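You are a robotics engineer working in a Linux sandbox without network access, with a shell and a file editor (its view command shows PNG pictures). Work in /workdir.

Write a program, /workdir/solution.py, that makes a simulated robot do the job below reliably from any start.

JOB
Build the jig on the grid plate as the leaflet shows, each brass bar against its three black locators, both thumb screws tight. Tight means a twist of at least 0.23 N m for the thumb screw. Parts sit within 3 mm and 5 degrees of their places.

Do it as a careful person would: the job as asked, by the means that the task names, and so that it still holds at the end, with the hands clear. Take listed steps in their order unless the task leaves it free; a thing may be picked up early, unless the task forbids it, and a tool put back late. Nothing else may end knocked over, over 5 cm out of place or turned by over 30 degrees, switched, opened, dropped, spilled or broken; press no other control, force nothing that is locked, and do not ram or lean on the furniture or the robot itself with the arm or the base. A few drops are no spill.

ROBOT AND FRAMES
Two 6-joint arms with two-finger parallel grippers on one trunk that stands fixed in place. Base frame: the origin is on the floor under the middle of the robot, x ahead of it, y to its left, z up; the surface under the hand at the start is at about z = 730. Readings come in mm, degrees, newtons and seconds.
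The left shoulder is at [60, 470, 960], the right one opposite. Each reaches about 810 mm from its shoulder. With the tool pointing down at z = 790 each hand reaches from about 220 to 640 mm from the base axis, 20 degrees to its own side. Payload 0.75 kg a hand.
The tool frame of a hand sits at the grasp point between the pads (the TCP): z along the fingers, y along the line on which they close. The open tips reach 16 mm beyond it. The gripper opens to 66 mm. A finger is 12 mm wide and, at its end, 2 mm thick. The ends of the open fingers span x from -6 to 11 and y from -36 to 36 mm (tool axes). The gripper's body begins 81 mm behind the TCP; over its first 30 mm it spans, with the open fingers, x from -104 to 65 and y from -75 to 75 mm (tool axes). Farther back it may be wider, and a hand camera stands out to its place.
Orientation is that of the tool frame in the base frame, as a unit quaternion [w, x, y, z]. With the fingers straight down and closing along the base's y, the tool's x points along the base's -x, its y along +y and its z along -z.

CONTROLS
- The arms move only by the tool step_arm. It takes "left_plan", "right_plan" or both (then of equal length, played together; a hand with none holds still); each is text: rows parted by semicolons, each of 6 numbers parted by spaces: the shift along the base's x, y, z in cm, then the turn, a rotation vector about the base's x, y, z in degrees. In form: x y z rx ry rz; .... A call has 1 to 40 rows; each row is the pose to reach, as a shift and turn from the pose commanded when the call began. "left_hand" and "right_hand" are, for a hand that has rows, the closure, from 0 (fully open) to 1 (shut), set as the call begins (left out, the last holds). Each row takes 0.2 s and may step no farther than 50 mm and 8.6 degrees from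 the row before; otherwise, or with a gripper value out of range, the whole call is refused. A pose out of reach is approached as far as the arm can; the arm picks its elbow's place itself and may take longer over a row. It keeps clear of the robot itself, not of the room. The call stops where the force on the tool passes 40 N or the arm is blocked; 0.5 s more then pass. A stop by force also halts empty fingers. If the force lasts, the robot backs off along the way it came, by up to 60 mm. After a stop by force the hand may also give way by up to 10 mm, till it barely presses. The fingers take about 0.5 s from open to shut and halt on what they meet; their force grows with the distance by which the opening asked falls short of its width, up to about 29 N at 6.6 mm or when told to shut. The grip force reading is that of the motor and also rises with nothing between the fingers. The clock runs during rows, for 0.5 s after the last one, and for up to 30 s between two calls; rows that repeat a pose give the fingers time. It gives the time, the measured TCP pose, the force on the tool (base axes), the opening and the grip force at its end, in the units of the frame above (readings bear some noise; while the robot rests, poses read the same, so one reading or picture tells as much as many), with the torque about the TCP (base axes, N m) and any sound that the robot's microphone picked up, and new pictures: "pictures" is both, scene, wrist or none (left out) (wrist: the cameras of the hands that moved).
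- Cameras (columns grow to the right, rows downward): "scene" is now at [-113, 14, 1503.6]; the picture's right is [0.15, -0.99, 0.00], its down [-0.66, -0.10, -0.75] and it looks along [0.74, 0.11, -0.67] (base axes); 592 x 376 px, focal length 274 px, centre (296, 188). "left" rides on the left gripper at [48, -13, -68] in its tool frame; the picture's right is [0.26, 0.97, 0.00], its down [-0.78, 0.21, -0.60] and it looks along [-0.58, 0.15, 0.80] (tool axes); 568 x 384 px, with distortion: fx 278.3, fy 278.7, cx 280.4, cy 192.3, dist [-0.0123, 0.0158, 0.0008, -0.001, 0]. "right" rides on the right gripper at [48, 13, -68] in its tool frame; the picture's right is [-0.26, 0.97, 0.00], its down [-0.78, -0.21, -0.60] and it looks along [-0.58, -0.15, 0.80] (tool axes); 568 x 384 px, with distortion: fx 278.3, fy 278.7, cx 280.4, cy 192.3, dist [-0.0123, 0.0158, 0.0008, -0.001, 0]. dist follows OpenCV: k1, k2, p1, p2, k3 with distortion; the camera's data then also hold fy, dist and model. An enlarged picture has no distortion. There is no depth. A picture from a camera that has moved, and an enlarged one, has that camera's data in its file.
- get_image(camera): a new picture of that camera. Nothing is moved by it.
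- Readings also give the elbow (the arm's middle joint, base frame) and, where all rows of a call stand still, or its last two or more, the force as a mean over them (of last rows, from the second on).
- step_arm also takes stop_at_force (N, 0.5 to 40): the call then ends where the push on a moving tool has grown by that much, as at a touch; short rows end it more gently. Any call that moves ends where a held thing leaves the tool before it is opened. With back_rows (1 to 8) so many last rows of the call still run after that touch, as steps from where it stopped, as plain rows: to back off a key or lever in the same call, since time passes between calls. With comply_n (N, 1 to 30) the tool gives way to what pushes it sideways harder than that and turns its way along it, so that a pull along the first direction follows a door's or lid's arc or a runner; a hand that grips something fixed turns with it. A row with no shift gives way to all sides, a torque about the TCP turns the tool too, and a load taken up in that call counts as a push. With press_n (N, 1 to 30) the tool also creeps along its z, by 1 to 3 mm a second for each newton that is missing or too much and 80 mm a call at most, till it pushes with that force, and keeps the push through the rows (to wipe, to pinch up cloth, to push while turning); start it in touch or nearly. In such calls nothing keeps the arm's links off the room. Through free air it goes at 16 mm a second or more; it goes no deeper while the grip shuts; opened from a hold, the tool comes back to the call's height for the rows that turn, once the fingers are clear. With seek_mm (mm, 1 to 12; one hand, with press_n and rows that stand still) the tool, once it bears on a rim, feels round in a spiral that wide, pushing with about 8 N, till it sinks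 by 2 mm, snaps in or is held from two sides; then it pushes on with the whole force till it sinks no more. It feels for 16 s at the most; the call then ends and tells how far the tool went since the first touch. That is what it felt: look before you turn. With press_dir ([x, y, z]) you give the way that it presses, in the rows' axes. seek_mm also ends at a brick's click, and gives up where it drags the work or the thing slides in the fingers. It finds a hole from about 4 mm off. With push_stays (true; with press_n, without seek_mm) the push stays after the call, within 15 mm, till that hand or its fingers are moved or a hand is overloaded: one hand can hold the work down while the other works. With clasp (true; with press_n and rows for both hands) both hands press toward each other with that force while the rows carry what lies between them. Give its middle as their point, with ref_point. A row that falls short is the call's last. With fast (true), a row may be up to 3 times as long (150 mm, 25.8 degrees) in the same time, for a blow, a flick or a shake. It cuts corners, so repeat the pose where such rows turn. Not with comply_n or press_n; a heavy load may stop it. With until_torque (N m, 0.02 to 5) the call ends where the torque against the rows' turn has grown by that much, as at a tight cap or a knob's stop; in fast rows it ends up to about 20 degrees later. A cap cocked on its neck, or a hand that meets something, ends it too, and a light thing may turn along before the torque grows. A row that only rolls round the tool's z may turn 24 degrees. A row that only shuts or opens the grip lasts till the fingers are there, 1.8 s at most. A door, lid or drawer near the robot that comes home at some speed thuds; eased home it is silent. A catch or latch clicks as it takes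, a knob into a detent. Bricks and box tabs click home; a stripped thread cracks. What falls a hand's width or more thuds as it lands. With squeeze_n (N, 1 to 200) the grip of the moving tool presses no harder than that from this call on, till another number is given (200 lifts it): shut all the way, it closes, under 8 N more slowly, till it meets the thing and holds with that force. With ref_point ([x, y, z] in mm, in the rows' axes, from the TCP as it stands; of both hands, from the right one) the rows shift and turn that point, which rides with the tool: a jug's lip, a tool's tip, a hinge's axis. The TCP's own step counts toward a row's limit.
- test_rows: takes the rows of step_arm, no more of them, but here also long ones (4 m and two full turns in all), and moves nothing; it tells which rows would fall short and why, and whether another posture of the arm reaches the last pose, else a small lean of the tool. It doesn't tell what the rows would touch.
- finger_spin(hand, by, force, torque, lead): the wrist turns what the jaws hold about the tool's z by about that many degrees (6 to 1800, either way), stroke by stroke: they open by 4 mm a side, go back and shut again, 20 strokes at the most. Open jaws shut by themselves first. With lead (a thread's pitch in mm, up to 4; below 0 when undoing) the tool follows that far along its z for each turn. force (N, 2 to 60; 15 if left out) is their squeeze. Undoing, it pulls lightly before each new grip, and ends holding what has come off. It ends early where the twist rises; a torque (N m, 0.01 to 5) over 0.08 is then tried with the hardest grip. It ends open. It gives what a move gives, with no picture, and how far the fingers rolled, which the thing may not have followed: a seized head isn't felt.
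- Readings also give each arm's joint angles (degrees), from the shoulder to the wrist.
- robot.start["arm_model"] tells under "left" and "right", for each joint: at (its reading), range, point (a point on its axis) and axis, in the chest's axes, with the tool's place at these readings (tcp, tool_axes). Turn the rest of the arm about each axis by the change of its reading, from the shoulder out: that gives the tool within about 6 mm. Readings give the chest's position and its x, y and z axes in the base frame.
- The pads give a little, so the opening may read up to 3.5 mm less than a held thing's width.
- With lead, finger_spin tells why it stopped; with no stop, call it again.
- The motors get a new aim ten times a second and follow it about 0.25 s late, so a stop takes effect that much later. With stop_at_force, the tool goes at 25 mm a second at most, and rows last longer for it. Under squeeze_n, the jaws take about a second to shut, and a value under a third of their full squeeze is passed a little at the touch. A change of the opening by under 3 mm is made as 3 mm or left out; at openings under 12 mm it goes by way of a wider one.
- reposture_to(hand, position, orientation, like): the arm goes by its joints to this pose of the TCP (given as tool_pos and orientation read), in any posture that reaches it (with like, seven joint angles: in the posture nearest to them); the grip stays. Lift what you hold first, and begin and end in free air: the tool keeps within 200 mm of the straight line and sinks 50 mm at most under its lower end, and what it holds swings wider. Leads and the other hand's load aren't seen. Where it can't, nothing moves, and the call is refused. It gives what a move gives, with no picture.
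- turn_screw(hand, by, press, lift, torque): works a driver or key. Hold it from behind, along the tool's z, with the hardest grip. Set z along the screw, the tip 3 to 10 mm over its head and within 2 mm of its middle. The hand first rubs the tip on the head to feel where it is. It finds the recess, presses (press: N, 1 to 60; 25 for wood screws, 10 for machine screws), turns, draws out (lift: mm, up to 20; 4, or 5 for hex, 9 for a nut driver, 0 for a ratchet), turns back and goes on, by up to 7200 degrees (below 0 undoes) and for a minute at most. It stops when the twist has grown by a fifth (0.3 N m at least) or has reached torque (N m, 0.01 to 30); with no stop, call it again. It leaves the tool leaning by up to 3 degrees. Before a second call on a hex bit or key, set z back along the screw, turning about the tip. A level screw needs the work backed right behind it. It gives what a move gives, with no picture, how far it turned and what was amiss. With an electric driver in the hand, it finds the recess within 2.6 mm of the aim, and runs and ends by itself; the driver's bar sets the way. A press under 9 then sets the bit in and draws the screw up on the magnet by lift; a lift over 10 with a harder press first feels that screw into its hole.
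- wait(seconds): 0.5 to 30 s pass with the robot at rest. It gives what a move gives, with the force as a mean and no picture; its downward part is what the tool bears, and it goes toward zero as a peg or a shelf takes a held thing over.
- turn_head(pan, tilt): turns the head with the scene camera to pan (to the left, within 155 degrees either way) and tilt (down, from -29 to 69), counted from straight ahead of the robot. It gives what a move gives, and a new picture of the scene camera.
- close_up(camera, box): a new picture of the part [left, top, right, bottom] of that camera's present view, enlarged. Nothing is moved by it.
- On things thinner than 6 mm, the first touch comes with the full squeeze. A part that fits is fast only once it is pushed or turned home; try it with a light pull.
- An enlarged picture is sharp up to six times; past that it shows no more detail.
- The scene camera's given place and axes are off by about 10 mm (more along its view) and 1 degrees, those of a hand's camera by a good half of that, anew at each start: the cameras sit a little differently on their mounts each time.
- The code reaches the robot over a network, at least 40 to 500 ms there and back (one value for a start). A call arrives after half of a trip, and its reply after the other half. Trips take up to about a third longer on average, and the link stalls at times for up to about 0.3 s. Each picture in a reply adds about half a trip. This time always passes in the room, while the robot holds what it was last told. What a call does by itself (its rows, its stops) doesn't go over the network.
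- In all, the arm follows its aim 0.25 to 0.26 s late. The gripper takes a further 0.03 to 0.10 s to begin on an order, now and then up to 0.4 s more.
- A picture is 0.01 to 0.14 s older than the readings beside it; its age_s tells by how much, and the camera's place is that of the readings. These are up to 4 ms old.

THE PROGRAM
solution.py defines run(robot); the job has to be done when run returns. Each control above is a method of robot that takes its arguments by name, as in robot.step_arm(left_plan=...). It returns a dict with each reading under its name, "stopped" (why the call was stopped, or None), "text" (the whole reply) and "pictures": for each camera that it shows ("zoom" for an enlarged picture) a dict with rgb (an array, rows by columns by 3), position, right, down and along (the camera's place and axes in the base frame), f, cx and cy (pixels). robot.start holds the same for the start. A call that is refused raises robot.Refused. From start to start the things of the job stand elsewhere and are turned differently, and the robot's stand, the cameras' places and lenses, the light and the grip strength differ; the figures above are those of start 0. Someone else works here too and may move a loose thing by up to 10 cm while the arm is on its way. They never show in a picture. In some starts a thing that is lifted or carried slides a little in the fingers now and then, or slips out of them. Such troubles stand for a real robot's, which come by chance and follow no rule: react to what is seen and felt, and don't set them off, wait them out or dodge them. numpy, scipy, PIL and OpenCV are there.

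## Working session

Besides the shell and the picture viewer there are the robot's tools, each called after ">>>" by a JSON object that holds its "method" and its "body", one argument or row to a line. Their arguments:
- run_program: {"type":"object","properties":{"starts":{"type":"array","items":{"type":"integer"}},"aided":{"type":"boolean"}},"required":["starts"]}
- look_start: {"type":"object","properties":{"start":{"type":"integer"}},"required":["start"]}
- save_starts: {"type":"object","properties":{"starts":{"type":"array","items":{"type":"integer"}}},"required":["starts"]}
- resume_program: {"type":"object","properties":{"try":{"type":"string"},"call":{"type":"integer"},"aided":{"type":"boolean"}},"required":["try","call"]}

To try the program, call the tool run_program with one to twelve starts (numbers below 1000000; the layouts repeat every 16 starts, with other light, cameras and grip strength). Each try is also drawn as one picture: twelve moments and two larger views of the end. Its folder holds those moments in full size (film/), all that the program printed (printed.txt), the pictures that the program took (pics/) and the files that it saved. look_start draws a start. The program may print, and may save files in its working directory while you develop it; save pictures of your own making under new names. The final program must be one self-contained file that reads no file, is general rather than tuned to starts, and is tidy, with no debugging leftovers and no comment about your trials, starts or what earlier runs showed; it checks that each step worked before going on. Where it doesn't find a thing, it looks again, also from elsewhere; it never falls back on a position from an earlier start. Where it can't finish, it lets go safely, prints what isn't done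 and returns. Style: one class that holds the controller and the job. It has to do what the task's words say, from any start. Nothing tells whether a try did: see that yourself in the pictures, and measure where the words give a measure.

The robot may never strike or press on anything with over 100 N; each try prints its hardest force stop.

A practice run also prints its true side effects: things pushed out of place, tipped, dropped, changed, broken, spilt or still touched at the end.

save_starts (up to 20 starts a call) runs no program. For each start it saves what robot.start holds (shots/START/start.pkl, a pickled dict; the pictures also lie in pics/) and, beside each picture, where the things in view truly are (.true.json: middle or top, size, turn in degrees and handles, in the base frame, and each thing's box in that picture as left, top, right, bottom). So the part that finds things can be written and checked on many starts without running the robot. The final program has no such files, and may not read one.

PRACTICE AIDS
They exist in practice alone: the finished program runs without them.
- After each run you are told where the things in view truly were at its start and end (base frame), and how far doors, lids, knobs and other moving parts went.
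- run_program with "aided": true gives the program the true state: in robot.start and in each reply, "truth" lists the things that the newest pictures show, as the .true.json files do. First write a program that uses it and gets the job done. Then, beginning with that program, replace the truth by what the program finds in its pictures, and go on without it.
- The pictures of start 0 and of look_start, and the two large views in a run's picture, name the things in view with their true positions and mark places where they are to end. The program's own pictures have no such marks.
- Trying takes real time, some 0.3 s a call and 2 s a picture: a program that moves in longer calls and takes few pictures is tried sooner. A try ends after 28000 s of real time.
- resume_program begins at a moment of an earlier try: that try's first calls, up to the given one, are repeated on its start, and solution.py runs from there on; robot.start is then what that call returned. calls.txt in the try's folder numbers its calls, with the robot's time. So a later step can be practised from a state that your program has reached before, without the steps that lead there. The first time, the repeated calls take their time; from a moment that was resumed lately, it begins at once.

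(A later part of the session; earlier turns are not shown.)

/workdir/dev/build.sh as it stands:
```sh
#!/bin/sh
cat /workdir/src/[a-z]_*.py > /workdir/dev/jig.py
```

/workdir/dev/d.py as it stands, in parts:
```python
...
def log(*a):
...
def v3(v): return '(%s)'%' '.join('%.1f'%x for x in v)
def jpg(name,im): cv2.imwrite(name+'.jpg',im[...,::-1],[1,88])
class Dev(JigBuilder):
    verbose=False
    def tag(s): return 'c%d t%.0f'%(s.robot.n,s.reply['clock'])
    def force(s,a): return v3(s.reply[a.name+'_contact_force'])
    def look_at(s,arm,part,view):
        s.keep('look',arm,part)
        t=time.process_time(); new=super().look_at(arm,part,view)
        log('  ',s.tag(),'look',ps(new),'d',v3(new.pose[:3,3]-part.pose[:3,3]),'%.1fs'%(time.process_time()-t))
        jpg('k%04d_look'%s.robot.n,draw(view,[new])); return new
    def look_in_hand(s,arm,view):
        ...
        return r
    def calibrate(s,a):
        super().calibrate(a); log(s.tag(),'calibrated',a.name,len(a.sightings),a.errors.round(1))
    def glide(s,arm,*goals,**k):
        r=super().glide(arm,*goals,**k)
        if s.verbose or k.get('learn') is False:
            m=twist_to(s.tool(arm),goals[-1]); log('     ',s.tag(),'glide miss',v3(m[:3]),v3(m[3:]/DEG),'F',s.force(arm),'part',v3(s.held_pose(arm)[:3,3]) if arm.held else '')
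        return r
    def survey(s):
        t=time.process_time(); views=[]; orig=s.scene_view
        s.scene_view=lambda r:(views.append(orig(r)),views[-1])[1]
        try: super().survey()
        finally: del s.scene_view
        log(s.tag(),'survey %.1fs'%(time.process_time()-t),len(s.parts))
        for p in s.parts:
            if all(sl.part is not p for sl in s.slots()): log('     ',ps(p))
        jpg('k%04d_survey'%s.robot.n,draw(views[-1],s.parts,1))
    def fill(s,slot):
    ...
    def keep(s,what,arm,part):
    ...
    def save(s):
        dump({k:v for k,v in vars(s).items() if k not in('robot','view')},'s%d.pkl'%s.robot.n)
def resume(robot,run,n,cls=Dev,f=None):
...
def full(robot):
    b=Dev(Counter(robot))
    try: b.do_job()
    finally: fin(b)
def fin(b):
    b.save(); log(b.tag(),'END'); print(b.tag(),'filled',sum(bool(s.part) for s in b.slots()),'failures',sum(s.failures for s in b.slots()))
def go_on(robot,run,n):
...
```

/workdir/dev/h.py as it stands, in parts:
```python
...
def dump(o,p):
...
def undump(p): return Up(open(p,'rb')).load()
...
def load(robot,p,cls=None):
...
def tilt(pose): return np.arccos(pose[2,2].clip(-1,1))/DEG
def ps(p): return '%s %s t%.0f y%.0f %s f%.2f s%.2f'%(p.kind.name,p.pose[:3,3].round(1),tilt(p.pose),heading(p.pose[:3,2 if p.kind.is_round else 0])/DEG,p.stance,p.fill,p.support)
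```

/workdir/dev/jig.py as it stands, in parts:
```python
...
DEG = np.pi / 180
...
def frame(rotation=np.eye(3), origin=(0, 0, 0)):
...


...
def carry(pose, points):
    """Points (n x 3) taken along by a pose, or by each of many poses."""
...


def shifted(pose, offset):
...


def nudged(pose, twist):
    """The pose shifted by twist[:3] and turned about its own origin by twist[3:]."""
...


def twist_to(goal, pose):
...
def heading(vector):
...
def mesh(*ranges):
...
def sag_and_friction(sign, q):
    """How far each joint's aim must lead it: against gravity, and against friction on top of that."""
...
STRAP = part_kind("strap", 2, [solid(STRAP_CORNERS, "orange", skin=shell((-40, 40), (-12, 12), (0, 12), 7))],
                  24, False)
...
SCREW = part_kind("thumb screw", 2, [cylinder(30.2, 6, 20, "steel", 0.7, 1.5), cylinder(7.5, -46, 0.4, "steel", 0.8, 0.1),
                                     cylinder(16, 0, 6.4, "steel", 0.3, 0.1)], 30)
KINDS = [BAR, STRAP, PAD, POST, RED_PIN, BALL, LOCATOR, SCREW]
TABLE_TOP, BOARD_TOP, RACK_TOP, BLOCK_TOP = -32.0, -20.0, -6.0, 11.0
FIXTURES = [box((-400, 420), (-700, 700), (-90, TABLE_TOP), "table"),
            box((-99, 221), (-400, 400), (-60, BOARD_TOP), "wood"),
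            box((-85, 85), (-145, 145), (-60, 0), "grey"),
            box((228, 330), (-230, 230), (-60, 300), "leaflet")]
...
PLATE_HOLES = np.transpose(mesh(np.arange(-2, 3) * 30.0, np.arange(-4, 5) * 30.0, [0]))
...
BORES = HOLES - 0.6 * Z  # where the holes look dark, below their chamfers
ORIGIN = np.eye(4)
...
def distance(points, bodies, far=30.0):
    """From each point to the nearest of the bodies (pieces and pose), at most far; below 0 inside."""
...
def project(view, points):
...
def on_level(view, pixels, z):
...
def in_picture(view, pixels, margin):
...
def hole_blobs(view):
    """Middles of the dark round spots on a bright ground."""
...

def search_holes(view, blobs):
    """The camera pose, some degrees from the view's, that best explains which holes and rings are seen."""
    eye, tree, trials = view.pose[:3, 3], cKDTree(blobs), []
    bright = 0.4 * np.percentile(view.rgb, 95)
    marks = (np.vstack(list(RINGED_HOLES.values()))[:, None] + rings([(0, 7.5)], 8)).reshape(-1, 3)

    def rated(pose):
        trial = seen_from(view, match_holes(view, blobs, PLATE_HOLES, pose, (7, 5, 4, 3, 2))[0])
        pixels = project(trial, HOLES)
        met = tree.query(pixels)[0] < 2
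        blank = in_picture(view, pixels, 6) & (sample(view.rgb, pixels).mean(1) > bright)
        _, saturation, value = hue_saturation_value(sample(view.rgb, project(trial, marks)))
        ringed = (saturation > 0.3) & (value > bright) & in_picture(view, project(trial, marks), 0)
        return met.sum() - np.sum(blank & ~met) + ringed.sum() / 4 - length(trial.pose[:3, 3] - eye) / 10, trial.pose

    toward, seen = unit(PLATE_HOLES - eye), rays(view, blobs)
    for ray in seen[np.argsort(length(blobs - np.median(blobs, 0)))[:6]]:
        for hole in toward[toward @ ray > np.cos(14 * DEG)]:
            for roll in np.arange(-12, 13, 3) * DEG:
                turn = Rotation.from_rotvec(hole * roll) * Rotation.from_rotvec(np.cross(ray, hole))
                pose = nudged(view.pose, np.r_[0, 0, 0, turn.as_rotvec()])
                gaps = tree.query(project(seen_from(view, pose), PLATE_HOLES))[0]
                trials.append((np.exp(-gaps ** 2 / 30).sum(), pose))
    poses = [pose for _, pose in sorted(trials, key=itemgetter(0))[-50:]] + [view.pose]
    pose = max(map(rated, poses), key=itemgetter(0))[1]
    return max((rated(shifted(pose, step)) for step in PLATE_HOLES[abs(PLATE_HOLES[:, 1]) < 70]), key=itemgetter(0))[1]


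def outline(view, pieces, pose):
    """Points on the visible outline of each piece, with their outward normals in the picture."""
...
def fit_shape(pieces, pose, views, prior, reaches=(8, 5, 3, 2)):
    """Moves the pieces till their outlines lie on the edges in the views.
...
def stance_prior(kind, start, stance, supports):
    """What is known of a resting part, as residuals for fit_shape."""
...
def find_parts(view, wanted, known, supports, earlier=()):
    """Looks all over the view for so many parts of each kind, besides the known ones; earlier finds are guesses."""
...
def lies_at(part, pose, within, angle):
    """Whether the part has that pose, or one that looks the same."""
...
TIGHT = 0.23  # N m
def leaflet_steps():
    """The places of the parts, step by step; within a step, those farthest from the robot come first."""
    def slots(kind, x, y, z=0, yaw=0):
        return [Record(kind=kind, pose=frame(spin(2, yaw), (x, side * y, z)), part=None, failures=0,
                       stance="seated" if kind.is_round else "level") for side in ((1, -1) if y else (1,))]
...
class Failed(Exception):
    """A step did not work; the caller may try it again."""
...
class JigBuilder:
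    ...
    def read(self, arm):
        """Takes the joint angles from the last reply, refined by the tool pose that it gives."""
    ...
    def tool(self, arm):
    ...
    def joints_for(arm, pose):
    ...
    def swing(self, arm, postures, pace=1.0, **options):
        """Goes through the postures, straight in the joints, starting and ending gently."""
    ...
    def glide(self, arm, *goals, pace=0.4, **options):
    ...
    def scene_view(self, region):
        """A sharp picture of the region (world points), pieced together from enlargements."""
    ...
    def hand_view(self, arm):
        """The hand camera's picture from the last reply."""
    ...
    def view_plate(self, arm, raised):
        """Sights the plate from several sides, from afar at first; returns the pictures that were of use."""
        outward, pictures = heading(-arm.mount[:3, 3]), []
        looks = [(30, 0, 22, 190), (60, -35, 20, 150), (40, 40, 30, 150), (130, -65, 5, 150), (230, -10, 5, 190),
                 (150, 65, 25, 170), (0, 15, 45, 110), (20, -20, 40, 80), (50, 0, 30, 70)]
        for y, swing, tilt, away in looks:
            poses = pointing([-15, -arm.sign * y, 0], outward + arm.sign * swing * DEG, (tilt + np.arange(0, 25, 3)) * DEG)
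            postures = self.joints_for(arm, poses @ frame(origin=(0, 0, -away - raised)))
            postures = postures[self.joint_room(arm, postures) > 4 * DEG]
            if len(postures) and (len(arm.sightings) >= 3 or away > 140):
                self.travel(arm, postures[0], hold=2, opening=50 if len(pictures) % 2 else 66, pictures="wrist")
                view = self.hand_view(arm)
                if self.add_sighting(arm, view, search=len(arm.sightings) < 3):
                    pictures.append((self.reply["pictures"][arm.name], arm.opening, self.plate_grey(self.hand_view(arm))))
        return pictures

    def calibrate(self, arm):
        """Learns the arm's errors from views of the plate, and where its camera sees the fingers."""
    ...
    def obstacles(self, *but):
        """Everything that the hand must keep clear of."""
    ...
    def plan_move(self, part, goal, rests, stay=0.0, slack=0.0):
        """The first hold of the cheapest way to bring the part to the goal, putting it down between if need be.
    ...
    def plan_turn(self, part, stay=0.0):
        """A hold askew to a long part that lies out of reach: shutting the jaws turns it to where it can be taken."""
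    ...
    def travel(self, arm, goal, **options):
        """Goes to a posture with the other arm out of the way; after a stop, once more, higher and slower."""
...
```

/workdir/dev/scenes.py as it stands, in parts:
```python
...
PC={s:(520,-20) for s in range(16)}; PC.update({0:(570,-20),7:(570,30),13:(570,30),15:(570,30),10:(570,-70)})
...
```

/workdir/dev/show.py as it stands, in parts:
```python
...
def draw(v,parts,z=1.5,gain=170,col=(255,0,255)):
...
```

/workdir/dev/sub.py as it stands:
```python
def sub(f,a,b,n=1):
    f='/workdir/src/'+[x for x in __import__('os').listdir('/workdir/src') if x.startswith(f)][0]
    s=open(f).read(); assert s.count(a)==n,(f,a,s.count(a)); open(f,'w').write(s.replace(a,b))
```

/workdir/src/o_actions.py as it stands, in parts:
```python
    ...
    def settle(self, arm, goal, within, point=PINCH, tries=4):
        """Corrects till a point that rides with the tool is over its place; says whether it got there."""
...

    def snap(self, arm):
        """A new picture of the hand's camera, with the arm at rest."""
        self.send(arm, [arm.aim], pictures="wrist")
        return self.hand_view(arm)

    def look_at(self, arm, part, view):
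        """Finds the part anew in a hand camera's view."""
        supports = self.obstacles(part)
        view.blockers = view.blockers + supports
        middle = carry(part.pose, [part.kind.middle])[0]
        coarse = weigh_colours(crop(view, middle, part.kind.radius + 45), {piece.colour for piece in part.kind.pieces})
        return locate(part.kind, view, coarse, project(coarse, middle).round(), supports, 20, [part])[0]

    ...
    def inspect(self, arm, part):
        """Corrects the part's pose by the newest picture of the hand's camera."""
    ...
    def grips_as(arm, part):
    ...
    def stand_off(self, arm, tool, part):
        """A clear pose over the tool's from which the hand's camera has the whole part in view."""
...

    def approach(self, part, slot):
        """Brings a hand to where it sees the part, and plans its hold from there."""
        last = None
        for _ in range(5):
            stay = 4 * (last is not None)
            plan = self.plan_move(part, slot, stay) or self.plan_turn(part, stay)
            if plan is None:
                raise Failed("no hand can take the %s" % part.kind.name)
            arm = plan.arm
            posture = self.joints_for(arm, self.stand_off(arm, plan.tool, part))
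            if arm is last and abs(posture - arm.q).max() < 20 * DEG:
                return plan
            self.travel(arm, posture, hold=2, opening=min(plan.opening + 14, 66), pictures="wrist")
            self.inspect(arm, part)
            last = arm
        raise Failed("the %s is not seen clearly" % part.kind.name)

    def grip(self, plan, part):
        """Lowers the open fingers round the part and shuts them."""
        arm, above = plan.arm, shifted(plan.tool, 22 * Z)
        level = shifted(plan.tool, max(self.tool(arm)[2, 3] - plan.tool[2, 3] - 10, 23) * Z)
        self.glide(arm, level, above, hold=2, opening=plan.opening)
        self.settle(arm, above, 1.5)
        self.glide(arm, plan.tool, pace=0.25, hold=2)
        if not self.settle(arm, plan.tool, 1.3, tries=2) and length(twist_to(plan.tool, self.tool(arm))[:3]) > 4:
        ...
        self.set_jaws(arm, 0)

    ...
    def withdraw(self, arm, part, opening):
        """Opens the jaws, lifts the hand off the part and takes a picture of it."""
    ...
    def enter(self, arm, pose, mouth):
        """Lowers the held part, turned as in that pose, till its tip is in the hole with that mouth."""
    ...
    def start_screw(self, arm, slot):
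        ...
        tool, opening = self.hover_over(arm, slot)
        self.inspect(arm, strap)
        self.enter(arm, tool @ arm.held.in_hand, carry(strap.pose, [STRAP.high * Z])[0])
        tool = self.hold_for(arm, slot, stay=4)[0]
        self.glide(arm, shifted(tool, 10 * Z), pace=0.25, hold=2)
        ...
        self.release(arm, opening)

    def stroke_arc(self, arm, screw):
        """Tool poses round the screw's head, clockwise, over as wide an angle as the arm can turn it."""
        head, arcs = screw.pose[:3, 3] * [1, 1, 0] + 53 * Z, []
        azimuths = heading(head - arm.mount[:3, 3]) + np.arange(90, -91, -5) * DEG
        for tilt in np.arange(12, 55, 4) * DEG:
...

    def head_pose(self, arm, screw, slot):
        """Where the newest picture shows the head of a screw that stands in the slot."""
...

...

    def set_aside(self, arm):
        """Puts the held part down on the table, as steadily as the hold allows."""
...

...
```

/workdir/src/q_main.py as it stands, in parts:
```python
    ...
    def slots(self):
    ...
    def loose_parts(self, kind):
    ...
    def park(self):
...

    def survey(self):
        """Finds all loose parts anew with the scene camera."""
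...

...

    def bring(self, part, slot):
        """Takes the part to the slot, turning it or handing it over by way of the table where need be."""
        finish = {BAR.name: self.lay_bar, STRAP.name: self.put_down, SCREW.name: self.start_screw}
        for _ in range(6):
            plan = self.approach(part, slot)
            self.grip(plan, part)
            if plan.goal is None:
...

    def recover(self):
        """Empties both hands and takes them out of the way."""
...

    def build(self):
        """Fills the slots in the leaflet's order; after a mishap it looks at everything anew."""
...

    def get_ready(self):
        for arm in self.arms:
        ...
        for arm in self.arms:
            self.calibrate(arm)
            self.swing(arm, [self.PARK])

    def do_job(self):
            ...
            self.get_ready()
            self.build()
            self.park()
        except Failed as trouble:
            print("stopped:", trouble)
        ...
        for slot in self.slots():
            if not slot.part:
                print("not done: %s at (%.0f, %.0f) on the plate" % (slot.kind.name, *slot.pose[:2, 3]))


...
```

```bash
cd /workdir; cat > /tmp/e3.py <<'E'
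import sys; sys.path.insert(0,'/workdir/dev')
from sub import sub
def between(f,a,b):
    s=open('/workdir/src/'+f).read(); i=s.index(a); return s[i:s.index(b,i)] if b else s[i:]
O='o_actions.py'
sub('o',between(O,'    def snap','    def look_at'),'')
sub('o',between(O,'    def approach','    def grip('),'''    def approach(self, part, slot, rests):
        """Brings a hand to where it sees the part, and plans its hold from there."""
        last = None
        for _ in range(5):
            stay = 4 * (last is not None)
            plan = (self.plan_move(part, slot, rests, stay) or self.plan_turn(part, stay)
                    or self.plan_move(part, slot, rests, stay, slack=1.5))
            if plan is None:
                raise Failed("no hand can take the %s" % part.kind.name)
            arm = plan.arm
            posture = self.joints_for(arm, self.stand_off(arm, plan.tool, part))
            if arm is last and abs(posture - arm.q).max() < 20 * DEG:
                return plan
            self.travel(arm, posture, hold=2, opening=min(plan.opening + 14, 66), pictures="wrist")
            self.inspect(arm, part)
            last = arm
        raise Failed("the %s is not seen clearly" % part.kind.name)

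''')
sub('o','''        self.inspect(arm, strap)
        self.enter(arm, tool @ arm.held.in_hand, carry(strap.pose, [STRAP.high * Z])[0])
''','''        view = self.hand_view(arm)
        if in_picture(view, project(view, strap.pose[:3, 3]), 25):
            self.inspect(arm, strap)
        self.enter(arm, tool @ arm.held.in_hand, carry(strap.pose, [STRAP.high * Z])[0])
''')
sub('o','''        """Tool poses round the screw's head, clockwise, over as wide an angle as the arm can turn it."""
        head, arcs = screw.pose[:3, 3] * [1, 1, 0] + 53 * Z, []
''','''        """Tool poses round the screw's head when it is down, clockwise, as far as the arm can turn it."""
        head, arcs = carry(slot.pose, [SCREW.middle])[0], []
''')
sub('o','def stroke_arc(self, arm, screw):','def stroke_arc(self, arm, slot):')
sub('o',between(O,'    def head_pose','    def set_aside'),'''    def head_offset(self, arm, slot):
        """By the newest picture, how far the head of the screw in this slot is from its final place."""
        start = frame(origin=(*slot.pose[:2, 3], slot.part.pose[2, 3]))
        pose, support = fit_shape([SCREW.drawn[0], SCREW.drawn[-1]], start, [self.hand_view(arm)],
                                  lambda pose: twist_to(pose, start) / [0.5, 0.5, 3, 0.01, 0.01, 0.01])
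        if support < 0.3:
            raise Failed("the thumb screw is not seen in its place")
        slot.part.pose = pose
        return pose[:3, 3] - slot.pose[:3, 3]

    def stroke(self, arm, tools, opening, **options):
        """Sets the jaws and swings the hand through the poses; returns the clockwise twist that it then feels."""
        self.swing(arm, self.joints_for(arm, tools), wait=3, opening=opening, **options)
        return self.reply[arm.name + "_ft_torque"][2]

    def tighten(self, slot):
        """Turns the screw in, stroke by stroke, till it is down and two strokes have met the twist for tight."""
        arm, arc = max(((arm, self.stroke_arc(arm, slot)) for arm in self.arms), key=lambda pair: len(pair[1]))
        if len(arc) < 8:
            raise Failed("no hand can turn the thumb screw")
        half, two_turns = len(arc) // 2, 144 // len(arc) + 1
        offset = (slot.part.pose[2, 3] - slot.pose[2, 3]) * Z
        self.travel(arm, self.joints_for(arm, shifted(arc[half], 35 * Z)), opening=46)
        self.glide(arm, shifted(arc[half], offset))
        idle, twists, heights = [self.stroke(arm, shifted(arc[half:], offset), 46)], [], []
        while np.sum(twists - np.median(idle) >= TIGHT) < 2:
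            self.stroke(arm, shifted(arc[::-1], offset), 46, hold=2, pictures="wrist")
            offset = self.head_offset(arm, slot)
            heights.append(offset[2])
            if len(heights) > two_turns and heights[-1 - two_turns] - heights[-1] < 0.6:
                break
            offset[:2] *= offset[2] < 3
            self.settle(arm, shifted(arc[0], offset), 1.5, tries=2)
            twist = self.stroke(arm, shifted(arc, offset - (3 if offset[2] > 3 else 1) * Z), 0, learn=False)
            if not self.grips_as(arm, slot.part):
                raise Failed("the fingers missed the thumb screw")
            (idle if offset[2] > 1 else twists).append(twist)
        self.withdraw(arm, slot.part, 46)
        if heights[-1] > 1:
            raise Failed("the thumb screw does not draw in")
        if max(twists, default=0) - np.median(idle) < TIGHT:
            raise Failed("the thumb screw is not tight")

''')
Q='q_main.py'
sub('q',between(Q,'    def survey','    def bring'),'''    def covered(self, slot):
        """Whether a part of a later step rests on this slot's."""
        above = [(other.kind.pieces, other.pose) for other in self.slots()
                 if other.part and other.pose[2, 3] > slot.pose[2, 3]]
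        return distance(carry(slot.pose, slot.kind.skin) + 3 * Z, above).min() < -1.5

    def in_place(self, slot, view):
        """Fits the slot's part to the view; says whether it is seen there, and None if too little of it shows."""
        part, supports = slot.part, self.obstacles(slot.part)
        view = Record(**{**vars(view), "blockers": supports[:1] + supports[2:]})
        if len(outline(view, part.kind.pieces, part.pose)[0]) < 25:
            return None
        pose, support = fit_shape(part.kind.drawn, part.pose, [view],
                                  stance_prior(part.kind, part.pose, slot.stance, supports), (5, 3, 2, 2))
        if support > 0.4 and not part.kind.is_round:
            part.pose = pose
        return support > 0.4 and (part.kind.is_round or lies_at(part, slot.pose, 2.4, 4 * DEG))

    def survey(self):
        """With the scene camera, checks the parts that are in their slots and finds the others anew."""
        self.park()
        view = self.scene_view(np.transpose(mesh([-260, 230], [-560, 560], [TABLE_TOP, 20])))
        centre_on_plate(view)
        earlier, self.parts = self.parts, [slot.part for slot in self.slots() if slot.part]
        doubted = [slot for slot in self.slots()
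                   if slot.part and not self.covered(slot) and self.in_place(slot, view) is False]
        self.parts = [slot.part for slot in self.slots() if slot.part and all(slot is not other for other in doubted)]
        view.blockers = [body for body in self.obstacles() if body is not self.deck]
        wanted = [(kind, kind.count - sum(part.kind is kind for part in self.parts)) for kind in KINDS]
        self.parts += find_parts(view, [entry for entry in wanted if entry[1]], self.parts, view.blockers, earlier)
        for slot in doubted:
            if len(self.loose_parts(slot.kind)) > sum(other.kind is slot.kind and not other.part for other in self.slots()):
                slot.part, slot.done = None, False
            else:
                self.parts.append(slot.part)
        for slot in self.slots():
            for part in self.loose_parts(slot.kind):
                self.accept(part, slot, 2.4)

    @staticmethod
    def accept(part, slot, within):
        """Books the part into the slot if it sits there; a screw may still stand high."""
        rise = np.clip(part.pose[2, 3] - slot.pose[2, 3], 0, 7 * (part.kind is SCREW)) * Z
        if not slot.part and lies_at(part, shifted(slot.pose, rise), within, (8 if part.kind.is_round else 4) * DEG):
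            slot.part, slot.done = part, part.kind is not SCREW
            if part.kind.is_round:
                part.pose = shifted(slot.pose, rise)

    def fill(self, slot):
        """Brings a part into the slot, first of all one that lies on the plate, and tightens it if it is a screw."""
        if not slot.part:
            parts, side = self.loose_parts(slot.kind), np.sign(slot.pose[1, 3])
            if not parts:
                raise Failed("no loose %s is seen" % slot.kind.name)
            parts.sort(key=lambda part: np.inf if (abs(part.pose[:2, 3]) < [90, 150]).all() else part.pose[1, 3] * side)
            part = parts[-1 - slot.failures // 3 % len(parts)]
            self.bring(part, slot)
            self.accept(part, slot, 3.0)
            if not slot.part:
                raise Failed("the %s does not sit in its place" % part.kind.name)
        if slot.kind is SCREW:
            self.tighten(slot)
            slot.done = True

''')
sub('q','''        for _ in range(6):
            plan = self.approach(part, slot)
''','''        rests = []
        for _ in range(6):
            plan = self.approach(part, slot, rests)
''')
sub('q',between(Q,'    def build','    def get_ready'),'''    def next_slot(self):
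        """The leaflet's first step that is not done, and the slot in it to work on; None when all are done."""
        return next(((number, min((slot for slot in step if not slot.done), key=lambda slot: slot.failures // 2))
                     for number, step in enumerate(self.steps) if not all(slot.done for slot in step)), (None, None))

    def build(self):
        """Fills the slots in the leaflet's order, and looks at everything anew after each step and each mishap."""
        while True:
            self.survey()
            step, slot = self.next_slot()
            if slot is None:
                return
            if slot.failures >= 8:
                raise Failed("gave up on a %s" % slot.kind.name)
            try:
                while self.next_slot()[0] == step:
                    slot = self.next_slot()[1]
                    self.fill(slot)
            except Failed as trouble:
                print(trouble)
                slot.failures += 1
                self.recover()

''')
sub('q','''            self.build()
            self.park()
''','''            self.build()
''')
sub('q','''            if not slot.part:
                print("not done''','''            if not slot.done:
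                print("not done''')
sub('q','''            self.calibrate(arm)
            self.swing(arm, [self.PARK])
''','''            self.calibrate(arm)
''')
sub('f','part=None, failures=0,','part=None, done=False, failures=0,')
sub('c','''def search_holes(''','''def centre_on_plate(view):
    """Moves the view along with the plate, which may slide a little in its brackets."""
    spots = on_level(view, hole_blobs(view), BORES[0, 2])
    gap, nearest = cKDTree(PLATE_HOLES).query(spots)
    if np.sum(gap < 4) >= 8:
        view.pose = shifted(view.pose, np.median((PLATE_HOLES[nearest] - spots)[gap < 4], 0) * [1, 1, 0])


def search_holes(''')
E
python3 /tmp/e3.py; sh dev/build.sh; cat dev/t11.py dev/t19.py dev/t23.py; cat dev/show.py | head -40
```

```text
from show import *
import pickle,time,sys
np.set_printoptions(precision=1,suppress=True,linewidth=200)
S=pickle.load(open('scenes.pkl','rb')); ims=[]
K={'pad':PAD,'locator':LOCATOR,'post':POST,'bar':BAR,'strap':STRAP}
for s in map(int,sys.argv[1:]):
    v,T=S[s]; sup=[(FIXTURES,ORIGIN)]; v.blockers=sup; t=time.time()
    P=find_parts(v,[(k,k.count) for k in KINDS],[],sup)
    txt='%d n=%d %.1fs'%(s,len(P),time.time()-t)
    for t in T:
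        k=K.get(t.kind)
        if k is None or not in_picture(v,project(v,t.c),12): continue
        c=[(length(carry(p.pose,[[0,0,(k.skin[:,2].max()+k.foot)/2]])[0]-t.c),p) for p in P if p.kind is k]
        if not c: txt+=' | MISS %s'%t.kind; continue
        d,p=min(c,key=lambda x:x[0]); tilt=np.arccos(p.pose[2,2].clip(-1,1))/DEG
        if d>3 or abs(tilt-t.tilt)>8 or p.fill<.5: txt+=' | %s %s d%.0f tilt %d/%d f%.2f s%.2f'%(t.kind,t.c[:2],d,tilt,t.tilt,p.fill,p.support)
    txt+=' ||'+''.join(' %s %s %d f%.2f s%.2f;'%(p.kind.name[-4:],p.pose[:3,3].round().astype(int),np.arccos(p.pose[2,2].clip(-1,1))/DEG,p.fill,p.support) for p in P if p.kind is SCREW or (p.kind is BALL or p.kind is RED_PIN) and p.fill<.5)
    print(txt,flush=True); ims.append(draw(v,P,1.5)[30:600,:1680])
cv2.imwrite('../pics/a.png',np.vstack(ims[:3])[...,::-1])
from h import *
from scenes import PC
import os
S=pickle.load(open('scenes.pkl','rb'))
def builder(s):
    b=load(None,'015_start5/state.pkl'); d=np.r_[np.subtract((520,-20),PC[s]),0]
    for a in b.arms: a.zero=np.zeros(6); a.tip=np.eye(4); a.mount=frame(origin=a.shoulder-[*PC[s],762])
    b.deck=(b.deck[0],frame(origin=-np.r_[PC[s],762]))
    f=f'/tmp/parts{s}.pkl'
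    if not os.path.exists(f):
        v,T=S[s]; v.blockers=[(FIXTURES,ORIGIN)]; dump(find_parts(v,[(k,k.count) for k in KINDS],[],v.blockers),f)
    b.parts=undump(f); return b
if __name__=='__main__':
  for s in map(int,sys.argv[1:]):
    b=builder(s); txt='%d:'%s; t=time.time(); done=[]
    for step in leaflet_steps():
        for slot in step:
            c=[p for p in b.parts if p.kind is slot.kind and not any(p is d for d in done)]
            if not c: continue
            p=max(c,key=lambda p:p.pose[1,3]*np.sign(slot.pose[1,3])); plan=b.plan_move(p,slot)
            if plan is None: txt+=' [NONE %s %s t%d y%d]'%(p.kind.name,p.pose[:3,3].round().astype(int),tilt(p.pose),heading(p.pose[:3,2*p.kind.is_round])/DEG)
            elif plan.goal is not slot or plan.cost>6: txt+=' [%s %.0f %s %s t%d y%d]'%('via' if plan.goal is not slot else 'hard',plan.cost,p.kind.name,p.pose[:3,3].round().astype(int),tilt(p.pose),heading(p.pose[:3,2*p.kind.is_round])/DEG)
            p.pose=slot.pose; done.append(p)
    print(txt,'%.0fs'%(time.time()-t),flush=True)
from d import *
from t19 import builder
for s in map(int,sys.argv[1:]):
    b=builder(s); b.steps=leaflet_steps(); txt='%d:'%s
    for slot in b.slots():
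        c=b.loose_parts(slot.kind)
        if not c: continue
        p=max(c,key=lambda p:p.pose[1,3]*np.sign(slot.pose[1,3]))
        if not p.kind.is_round:
            for k in range(3):
                if b.plan_move(p,slot): break
                t=b.plan_turn(p); txt+=' [%s %s]'%(p.kind.name,t and '%s c%.1f tilt%.0f by%.0f'%(t.arm.name,t.cost,(180-tilt(t.tool))*-np.sign(t.tool[2,0]),twist_to(t.turned,p.pose)[5]/DEG))
                if not t: break
                p.pose=t.turned
        p.pose=slot.pose; slot.part=p
        if p.kind is SCREW: txt+=' arcs %s'%[(len(A),round(180-tilt(A[0])) if len(A) else 0) for A in (b.stroke_arc(a,p) for a in b.arms)]
    print(txt,flush=True)
from jig import *
def draw(v,parts,z=1.5,gain=170,col=(255,0,255)):
    im=cv2.resize(np.clip(v.rgb*gain,0,255).astype(np.uint8),None,fx=z,fy=z)
    for p in parts:
        pts=outline(v,p.kind.drawn,p.pose)[0]
        for u in (project(v,pts)+.5)*z-.5: cv2.circle(im,tuple(u.round().astype(int)),0 if z<1.8 else 1,col,-1)
    return im
```

```bash
cd /workdir; cat > /tmp/e4.py <<'E'
import sys; sys.path.insert(0,'/workdir/dev')
from sub import sub
sub('o','(idle if offset[2] > 1 else twists)','(idle if offset[2] > 2.5 else twists)')
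sub('o','if heights[-1] > 1:','if heights[-1] > 2:')
sub('q','''"blockers": supports[:1] + supports[2:]})''','''"blockers": supports})''')
sub('q','''                slot.part, slot.done = None, False
''','''                slot.part, slot.done, slot.failures = None, False, slot.failures + 1
''')
s=open('/workdir/dev/d.py').read()
def r(a,b):
    global s
    assert s.count(a)==1,a; s=s.replace(a,b)
i=s.index('    def head_pose'); j=s.index('    def calibrate')
s=s[:i]+'''    def head_offset(s,arm,slot):
        try: o=super().head_offset(arm,slot)
        finally: jpg('k%04d_head'%s.robot.n,draw(s.hand_view(arm),[slot.part],1))
        log('  ',s.tag(),'head',v3(o)); return o
    def stroke(s,arm,tools,opening,**k):
        t=s.reply['clock']; r=super().stroke(arm,tools,opening,**k); m=twist_to(s.tool(arm),tools[-1])
        if 'pictures' not in k: log('     ',s.tag(),'stroke n%d'%len(tools),'%.1fs'%(s.reply['clock']-t),'Tz',r,'g',s.reply[arm.name+'_gripper_force'],'F',s.force(arm),'miss',v3(m[:3]),'%.1fdeg'%(m[5]/DEG))
        return r
    def send(s,arm,aims,*a,**k):
        if s.reply['clock']>s.limit or sum(x.failures for x in s.slots())>s.most: raise Enough()
        t=s.reply['clock']
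        try: r=super().send(arm,aims,*a,**k)
        except Failed as e: log('     ',s.tag(),'STOP',str(e)[:90]); raise
        print(s.robot.n,len(aims),'%.1f'%(s.reply['clock']-t),file=ROWS)
        if not r: log('     ',s.tag(),'REACH')
        return r
    def in_place(s,slot,view):
        r=super().in_place(slot,view)
        if not r or not slot.kind.is_round: log('      in_place',r,ps(slot.part))
        return r
    def enter(s,arm,pose,mouth):
        n=s.robot.n; super().enter(arm,pose,mouth); log('  ',s.tag(),'entered after',s.robot.n-n)
'''+s[j:]
r("class Dev(JigBuilder):\n    verbose=False","class Enough(Exception): pass\nROWS=open('rows.txt','w') if __import__('os').path.basename(sys.argv[0])[:1]!='t' else None\nclass Dev(JigBuilder):\n    verbose=False; limit=1600; most=7")
r("if s.verbose or k.get('learn') is False:","if s.verbose:")
r("        try: super().survey()\n","        s.keep('survey',None,None)\n        try: super().survey()\n")
r("        jpg('k%04d_survey'%s.robot.n,draw(views[-1],s.parts,1))","        jpg('k%04d_survey'%s.robot.n,draw(views[-1],s.parts,1)); v=views[-1]\n        dump(Record(rgb=v.rgb.astype(np.float16),f=v.f,centre=v.centre,pose=v.pose),'v%04d.pkl'%s.robot.n)\n        for sl in s.slots():\n            if sl.part and not sl.kind.is_round and s.covered(sl): s.in_place(sl,v)")
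r("            if all(sl.part is not p for sl in s.slots()): log('     ',ps(p))","            if all(sl.part is not p for sl in s.slots()) and not any(o.kind is p.kind and lies_at(o,p.pose,2,.1) for o in old): log('     ',ps(p))")
r("views=[]; orig","views=[]; old=[Record(**vars(p)) for p in s.parts]; orig")
s=s.replace("    finally: fin(b)","    except Enough: print('ENOUGH')\n    finally: fin(b)")
r("sum(bool(s.part) for s in b.slots())","sum(s.done for s in b.slots())")
r("log(b.tag(),'END');","log(b.tag(),'END'); ROWS.flush();")
open('/workdir/dev/d.py','w').write(s)
E
python3 /tmp/e4.py; sh dev/build.sh; cat > dev/t19.py <<'E'
from h import *
from scenes import PC
import os
S=pickle.load(open('scenes.pkl','rb'))
def builder(s):
    b=load(None,'015_start5/state.pkl'); d=np.r_[np.subtract((520,-20),PC[s]),0]
    for a in b.arms: a.zero=np.zeros(6); a.tip=np.eye(4); a.mount=frame(origin=a.shoulder-[*PC[s],762])
    b.deck=(b.deck[0],frame(origin=-np.r_[PC[s],762])); b.steps=leaflet_steps()
    f=f'/tmp/parts{s}.pkl'
    if not os.path.exists(f):
        v,T=S[s]; v.blockers=[(FIXTURES,ORIGIN)]; dump(find_parts(v,[(k,k.count) for k in KINDS],[],v.blockers),f)
    b.parts=undump(f); return b
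if __name__=='__main__':
  for s in map(int,sys.argv[1:]):
    b=builder(s); txt='%d:'%s; t=time.time()
    for slot in b.slots():
        c=b.loose_parts(slot.kind)
        if not c: txt+=' [MISSING %s]'%slot.kind.name; continue
        p=max(c,key=lambda p:p.pose[1,3]*np.sign(slot.pose[1,3])); rests=[]; hist=''; what='%s %s t%d y%d'%(p.kind.name,p.pose[:3,3].round().astype(int),tilt(p.pose),heading(p.pose[:3,2*p.kind.is_round])/DEG)
        for k in range(6):
            plan=b.plan_move(p,slot,rests) or b.plan_turn(p) or b.plan_move(p,slot,rests,slack=1.5)
            if plan is None: hist+=' NONE'; break
            if plan.goal is slot: hist+=' %.0f'%plan.cost if hist or plan.cost>6 else ''; break
            hist+=' turn' if plan.goal is None else ' via%.0f'%plan.cost
            p.pose=plan.turned if plan.goal is None else nudged(plan.goal.pose,np.r_[2,-2,-.5,0,0,.03])
        if hist: txt+=' [%s:%s]'%(what,hist)
        p.pose=slot.pose; slot.part=p
    print(txt,'%.0fs'%(time.time()-t),flush=True)
E
cd dev; (OMP_NUM_THREADS=1 python3 t19.py 0 1 2 3 4 5 6 7 > /tmp/a.txt 2>&1 &  OMP_NUM_THREADS=1 python3 t19.py 8 9 10 11 12 13 14 15 > /tmp/b.txt 2>&1; wait); cat /tmp/a.txt /tmp/b.txt
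```

```text
0: 16s
1: [locator [-174  216   -6] t179 y4: via4 0] [red pin [-164 -295  -23] t88 y-165: via7 2] 44s
2: [brass bar [133 167 -20] t0 y104: via7 0] 23s
3: [locator [-138 -203  -17] t91 y171: via9 0] [MISSING thumb screw] 32s
4: [red pin [-117 -385  -23] t89 y177: via7 2] [strap [130 410 -26] t28 y0: 7] 33s
5: [strap [139 320 -20] t0 y71: turn 1] 23s
6: [pad [-182  332  -21] t90 y162: via7 2] [red pin [-179 -283  -23] t89 y-170: via7 2] [strap [166 288 -20] t0 y83: turn 1] 40s
7: [strap [ 167 -306  -20] t0 y114: turn 3] [thumb screw [  36 -394   -9] t64 y48: 6] 17s
8: [brass bar [ 135 -138  -20] t0 y95: turn 2] 21s
9: [brass bar [126 147 -20] t0 y77: turn 2] 21s
10: [pad [-129 -352  -20] t179 y-25: via8 2] [brass bar [106 210 -20] t0 y0: via8 2] [strap [ 158 -306  -20] t0 y89: turn 2] 27s
11: 21s
12: 20s
13: [strap [122 348 -20] t0 y90: turn 1] 17s
14: 20s
15: [pad [-188 -230  -20] t179 y-52: via8 2] [strap [ 179 -323  -20] t0 y120: turn 3] 25s
```

```bash
cd /workdir; ls runs/026_start3/pics | tail -14; ls runs/026_start3/s7*.pkl; cat > dev/t33.py <<'E'
from d import *
import glob,json,os
os.chdir('/tmp')
class Fake:
    Refused=ValueError; start=None
    def __init__(s,fs): s.fs=fs
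    def close_up(s,**k):
        f=s.fs.pop(0); p=json.load(open(f)); p['rgb']=cv2.imread(f[:-4]+'png')[...,::-1]; return {'pictures':{'zoom':p}}
run='026_start3'
b=resume(Fake(sorted(glob.glob('/workdir/runs/%s/pics/*_zoom.json'%run))[-6:]),run,673)
for sl in b.slots():
    sl.done=bool(sl.part)
    if sl.kind is SCREW: sl.part=Record(kind=SCREW,pose=sl.pose.copy(),stance='seated',cost=0,fill=1,support=1)
    elif sl.kind.is_round: sl.part.pose=sl.pose
    else: sl.part.pose[2,3]=sl.pose[2,3]
b.survey(); print([(sl.kind.name,b.covered(sl)) for sl in b.slots() if b.covered(sl)])
sl=b.slots()[-1]; sl.part.pose=shifted(sl.pose,4.7*Z); h=[4.7]
def send(arm,aims,opening=None,**k):
    arm.q=aims[-1]-sag_and_friction(arm.sign,aims[-1])[0]; arm.aim=aims[-1]; b.reply['clock']+=.2*len(aims)+.8
    if opening==0: h[0]=max(h[0]-.55,0); arm.opening=29
    b.reply[arm.name+'_ft_torque']=[0,0,.15+.3*(h[0]==0)]; print(len(aims),end=' '); return True
b.send=send; b.head_offset=lambda arm,slot:np.array([0,0,h[0]]); b.fill(sl)
print(open('log.txt').read())
E
cd dev; OMP_NUM_THREADS=1 python3 t33.py
```

```text
904_zoom.json
904_zoom.png
905_zoom.json
905_zoom.png
906_zoom.json
906_zoom.png
907_zoom.json
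907_zoom.png
908_zoom.json
908_zoom.png
909_zoom.json
909_zoom.png
910_zoom.json
910_zoom.png
runs/026_start3/s771.pkl
runs/026_start3/s777.pkl
runs/026_start3/s783.pkl
runs/026_start3/s789.pkl
runs/026_start3/s795.pklTraceback (most recent call last):
  File "/workdir/dev/t33.py", line 16, in <module>
    b.survey(); print([(sl.kind.name,b.covered(sl)) for sl in b.slots() if b.covered(sl)])
    ~~~~~~~~^^
  File "/workdir/dev/d.py", line 70, in survey
    s.keep('survey',None,None)
    ~~~~~~^^^^^^^^^^^^^^^^^^^^
  File "/workdir/dev/d.py", line 85, in keep
    dump(({k:v for k,v in vars(s).items() if k not in('robot','view','scene','get_ready','save')},arm,part),'k%04d_%s.pkl'%(s.robot.n,what))
    ~~~~^^^^^^^^^^^^^^^^^^^^^^^^^^^^^^^^^^^^^^^^^^^^^^^^^^^^^^^^^^^^^^^^^^^^^^^^^^^^^^^^^^^^^^^^^^^^^^^^^^^^^^^^^^^^^^^^^^^^^^^^^^^^^^^^^^^^
  File "/workdir/dev/h.py", line 16, in dump
    with open(p,'wb') as f: Pk(f).dump(o)
                            ~~~~~~~~~~^^^
AttributeError: Can't get local object 'Dev.survey.<locals>.<lambda>'
```

```bash
cd /workdir; sed -i "s/if k not in('robot','view','scene','get_ready','save')/if k not in('robot','view','scene','get_ready','save','scene_view','send','head_offset')/; s/dump({k:v for k,v in vars(s).items() if k not in('robot','view')},'s%d/dump({k:v for k,v in vars(s).items() if k not in('robot','view','send','head_offset')},'s%d/" dev/d.py; cd dev; OMP_NUM_THREADS=1 python3 t33.py
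```

```text
[('pad', np.True_), ('pad', np.True_), ('pad', np.True_), ('pad', np.True_), ('heel post', np.True_), ('heel post', np.True_), ('brass bar', np.True_), ('brass bar', np.True_), ('strap', np.True_), ('strap', np.True_)]
16 4 12 21 3 3 19 21 3 3 19 21 3 3 19 21 3 3 19 21 3 3 19 21 3 3 19 21 3 3 19 21 3 3 19 21 3 3 19 21 3 3 19 3 9       in_place None locator [60. 60.  0.] t0 y0 seated f0.82 s0.90
      in_place None locator [ 60. -60.   0.] t0 y0 seated f0.82 s0.92
c679 t1730 survey 1.0s 20
      in_place True brass bar [-5.4 61.3 12.2] t0 y0 level f0.77 s0.84
      in_place True brass bar [ -4.9 -59.4  12.2] t0 y0 level f0.90 s0.88
      in_place False strap [21.5 94.9  2.7] t0 y88 level f0.19 s0.73
      in_place False strap [ -6.3 -88.7  34. ] t0 y92 level f0.80 s0.79
c679 t1730 FILL thumb screw (0.0 -90.0 40.0)
      c679 t1739 stroke n19 3.2s Tz 0.15 g 0.1 F (-0.7 -0.8 -1.0) miss (-2.9 2.6 -6.8) -0.1deg
      c679 t1751 stroke n37 4.6s Tz 0.15 g 0.1 F (-0.7 -0.8 -1.0) miss (-2.9 2.6 -6.8) -0.1deg
      c679 t1764 stroke n37 4.6s Tz 0.15 g 0.1 F (-0.7 -0.8 -1.0) miss (-2.9 2.6 -6.8) -0.1deg
      c679 t1776 stroke n37 4.6s Tz 0.15 g 0.1 F (-0.7 -0.8 -1.0) miss (-2.9 2.6 -6.8) -0.1deg
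      c679 t1789 stroke n37 4.6s Tz 0.15 g 0.1 F (-0.7 -0.8 -1.0) miss (-2.9 2.6 -6.8) -0.1deg
      c679 t1801 stroke n37 4.6s Tz 0.15 g 0.1 F (-0.7 -0.8 -1.0) miss (-2.9 2.6 -6.8) -0.1deg
      c679 t1813 stroke n37 4.6s Tz 0.15 g 0.1 F (-0.7 -0.8 -1.0) miss (-2.9 2.6 -6.8) -0.1deg
      c679 t1826 stroke n37 4.6s Tz 0.15 g 0.1 F (-0.7 -0.8 -1.0) miss (-2.9 2.6 -6.8) -0.1deg
      c679 t1838 stroke n37 4.6s Tz 0.15 g 0.1 F (-0.7 -0.8 -1.0) miss (-2.9 2.6 -6.8) -0.1deg
      c679 t1851 stroke n37 4.6s Tz 0.44999999999999996 g 0.1 F (-0.7 -0.8 -1.0) miss (-2.9 2.6 -6.8) -0.1deg
      c679 t1863 stroke n37 4.6s Tz 0.44999999999999996 g 0.1 F (-0.7 -0.8 -1.0) miss (-2.9 2.6 -6.8) -0.1deg
```

```bash
cd /workdir; cat > /tmp/e5.py <<'E'
import sys; sys.path.insert(0,'/workdir/dev')
from sub import sub
def between(f,a,b):
    s=open('/workdir/src/'+f).read(); i=s.index(a); return s[i:s.index(b,i)] if b else s[i:]
sub('q',between('q_main.py','    def in_place','    def survey'),'''    def in_place(self, slot, view):
        """Fits the slot's part to the view; says whether it is seen there, and None if too little of it shows."""
        part, view = slot.part, Record(**{**vars(view), "blockers": self.obstacles(slot.part)})
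        if len(outline(view, part.kind.pieces, part.pose)[0]) < 15:
            return None
        start, spread = (part.pose, [1, 1, 1, 0.01, 0.01, 1]) if part.kind.is_round else (
            slot.pose, [9, 9, 0.3, 0.01, 0.01, 1])
        pose, support = fit_shape(part.kind.drawn, start, [view], lambda pose: twist_to(pose, start) / spread)
        if support > 0.4 and not part.kind.is_round:
            part.pose = pose
        return bool(support > 0.4 and (part.kind.is_round or lies_at(part, slot.pose, 2.4, 4 * DEG)))

''')
E
python3 /tmp/e5.py; sh dev/build.sh; cd dev; sed -i 's/^sl=b.slots()\[-1\].*/print(open("log.txt").read()); sys.exit()/' t33.py; OMP_NUM_THREADS=1 python3 t33.py; cat ../solution.py
```

```text
[('pad', np.True_), ('pad', np.True_), ('pad', np.True_), ('pad', np.True_), ('heel post', np.True_), ('heel post', np.True_), ('brass bar', np.True_), ('brass bar', np.True_), ('strap', np.True_), ('strap', np.True_)]
c679 t1730 survey 0.9s 20
      in_place True brass bar [-5.2 61.4 12. ] t0 y0 level f0.77 s0.84
      in_place True brass bar [ -4.7 -59.5  12. ] t0 y-0 level f0.90 s0.88
      in_place True strap [-0.8 91.3 28. ] t0 y90 level f0.19 s0.73
      in_place True strap [ -1.  -90.3  28. ] t0 y92 level f0.80 s0.79

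import sys; sys.path.insert(0,'/workdir/dev')
from d import *
def run(robot): full(robot)
```

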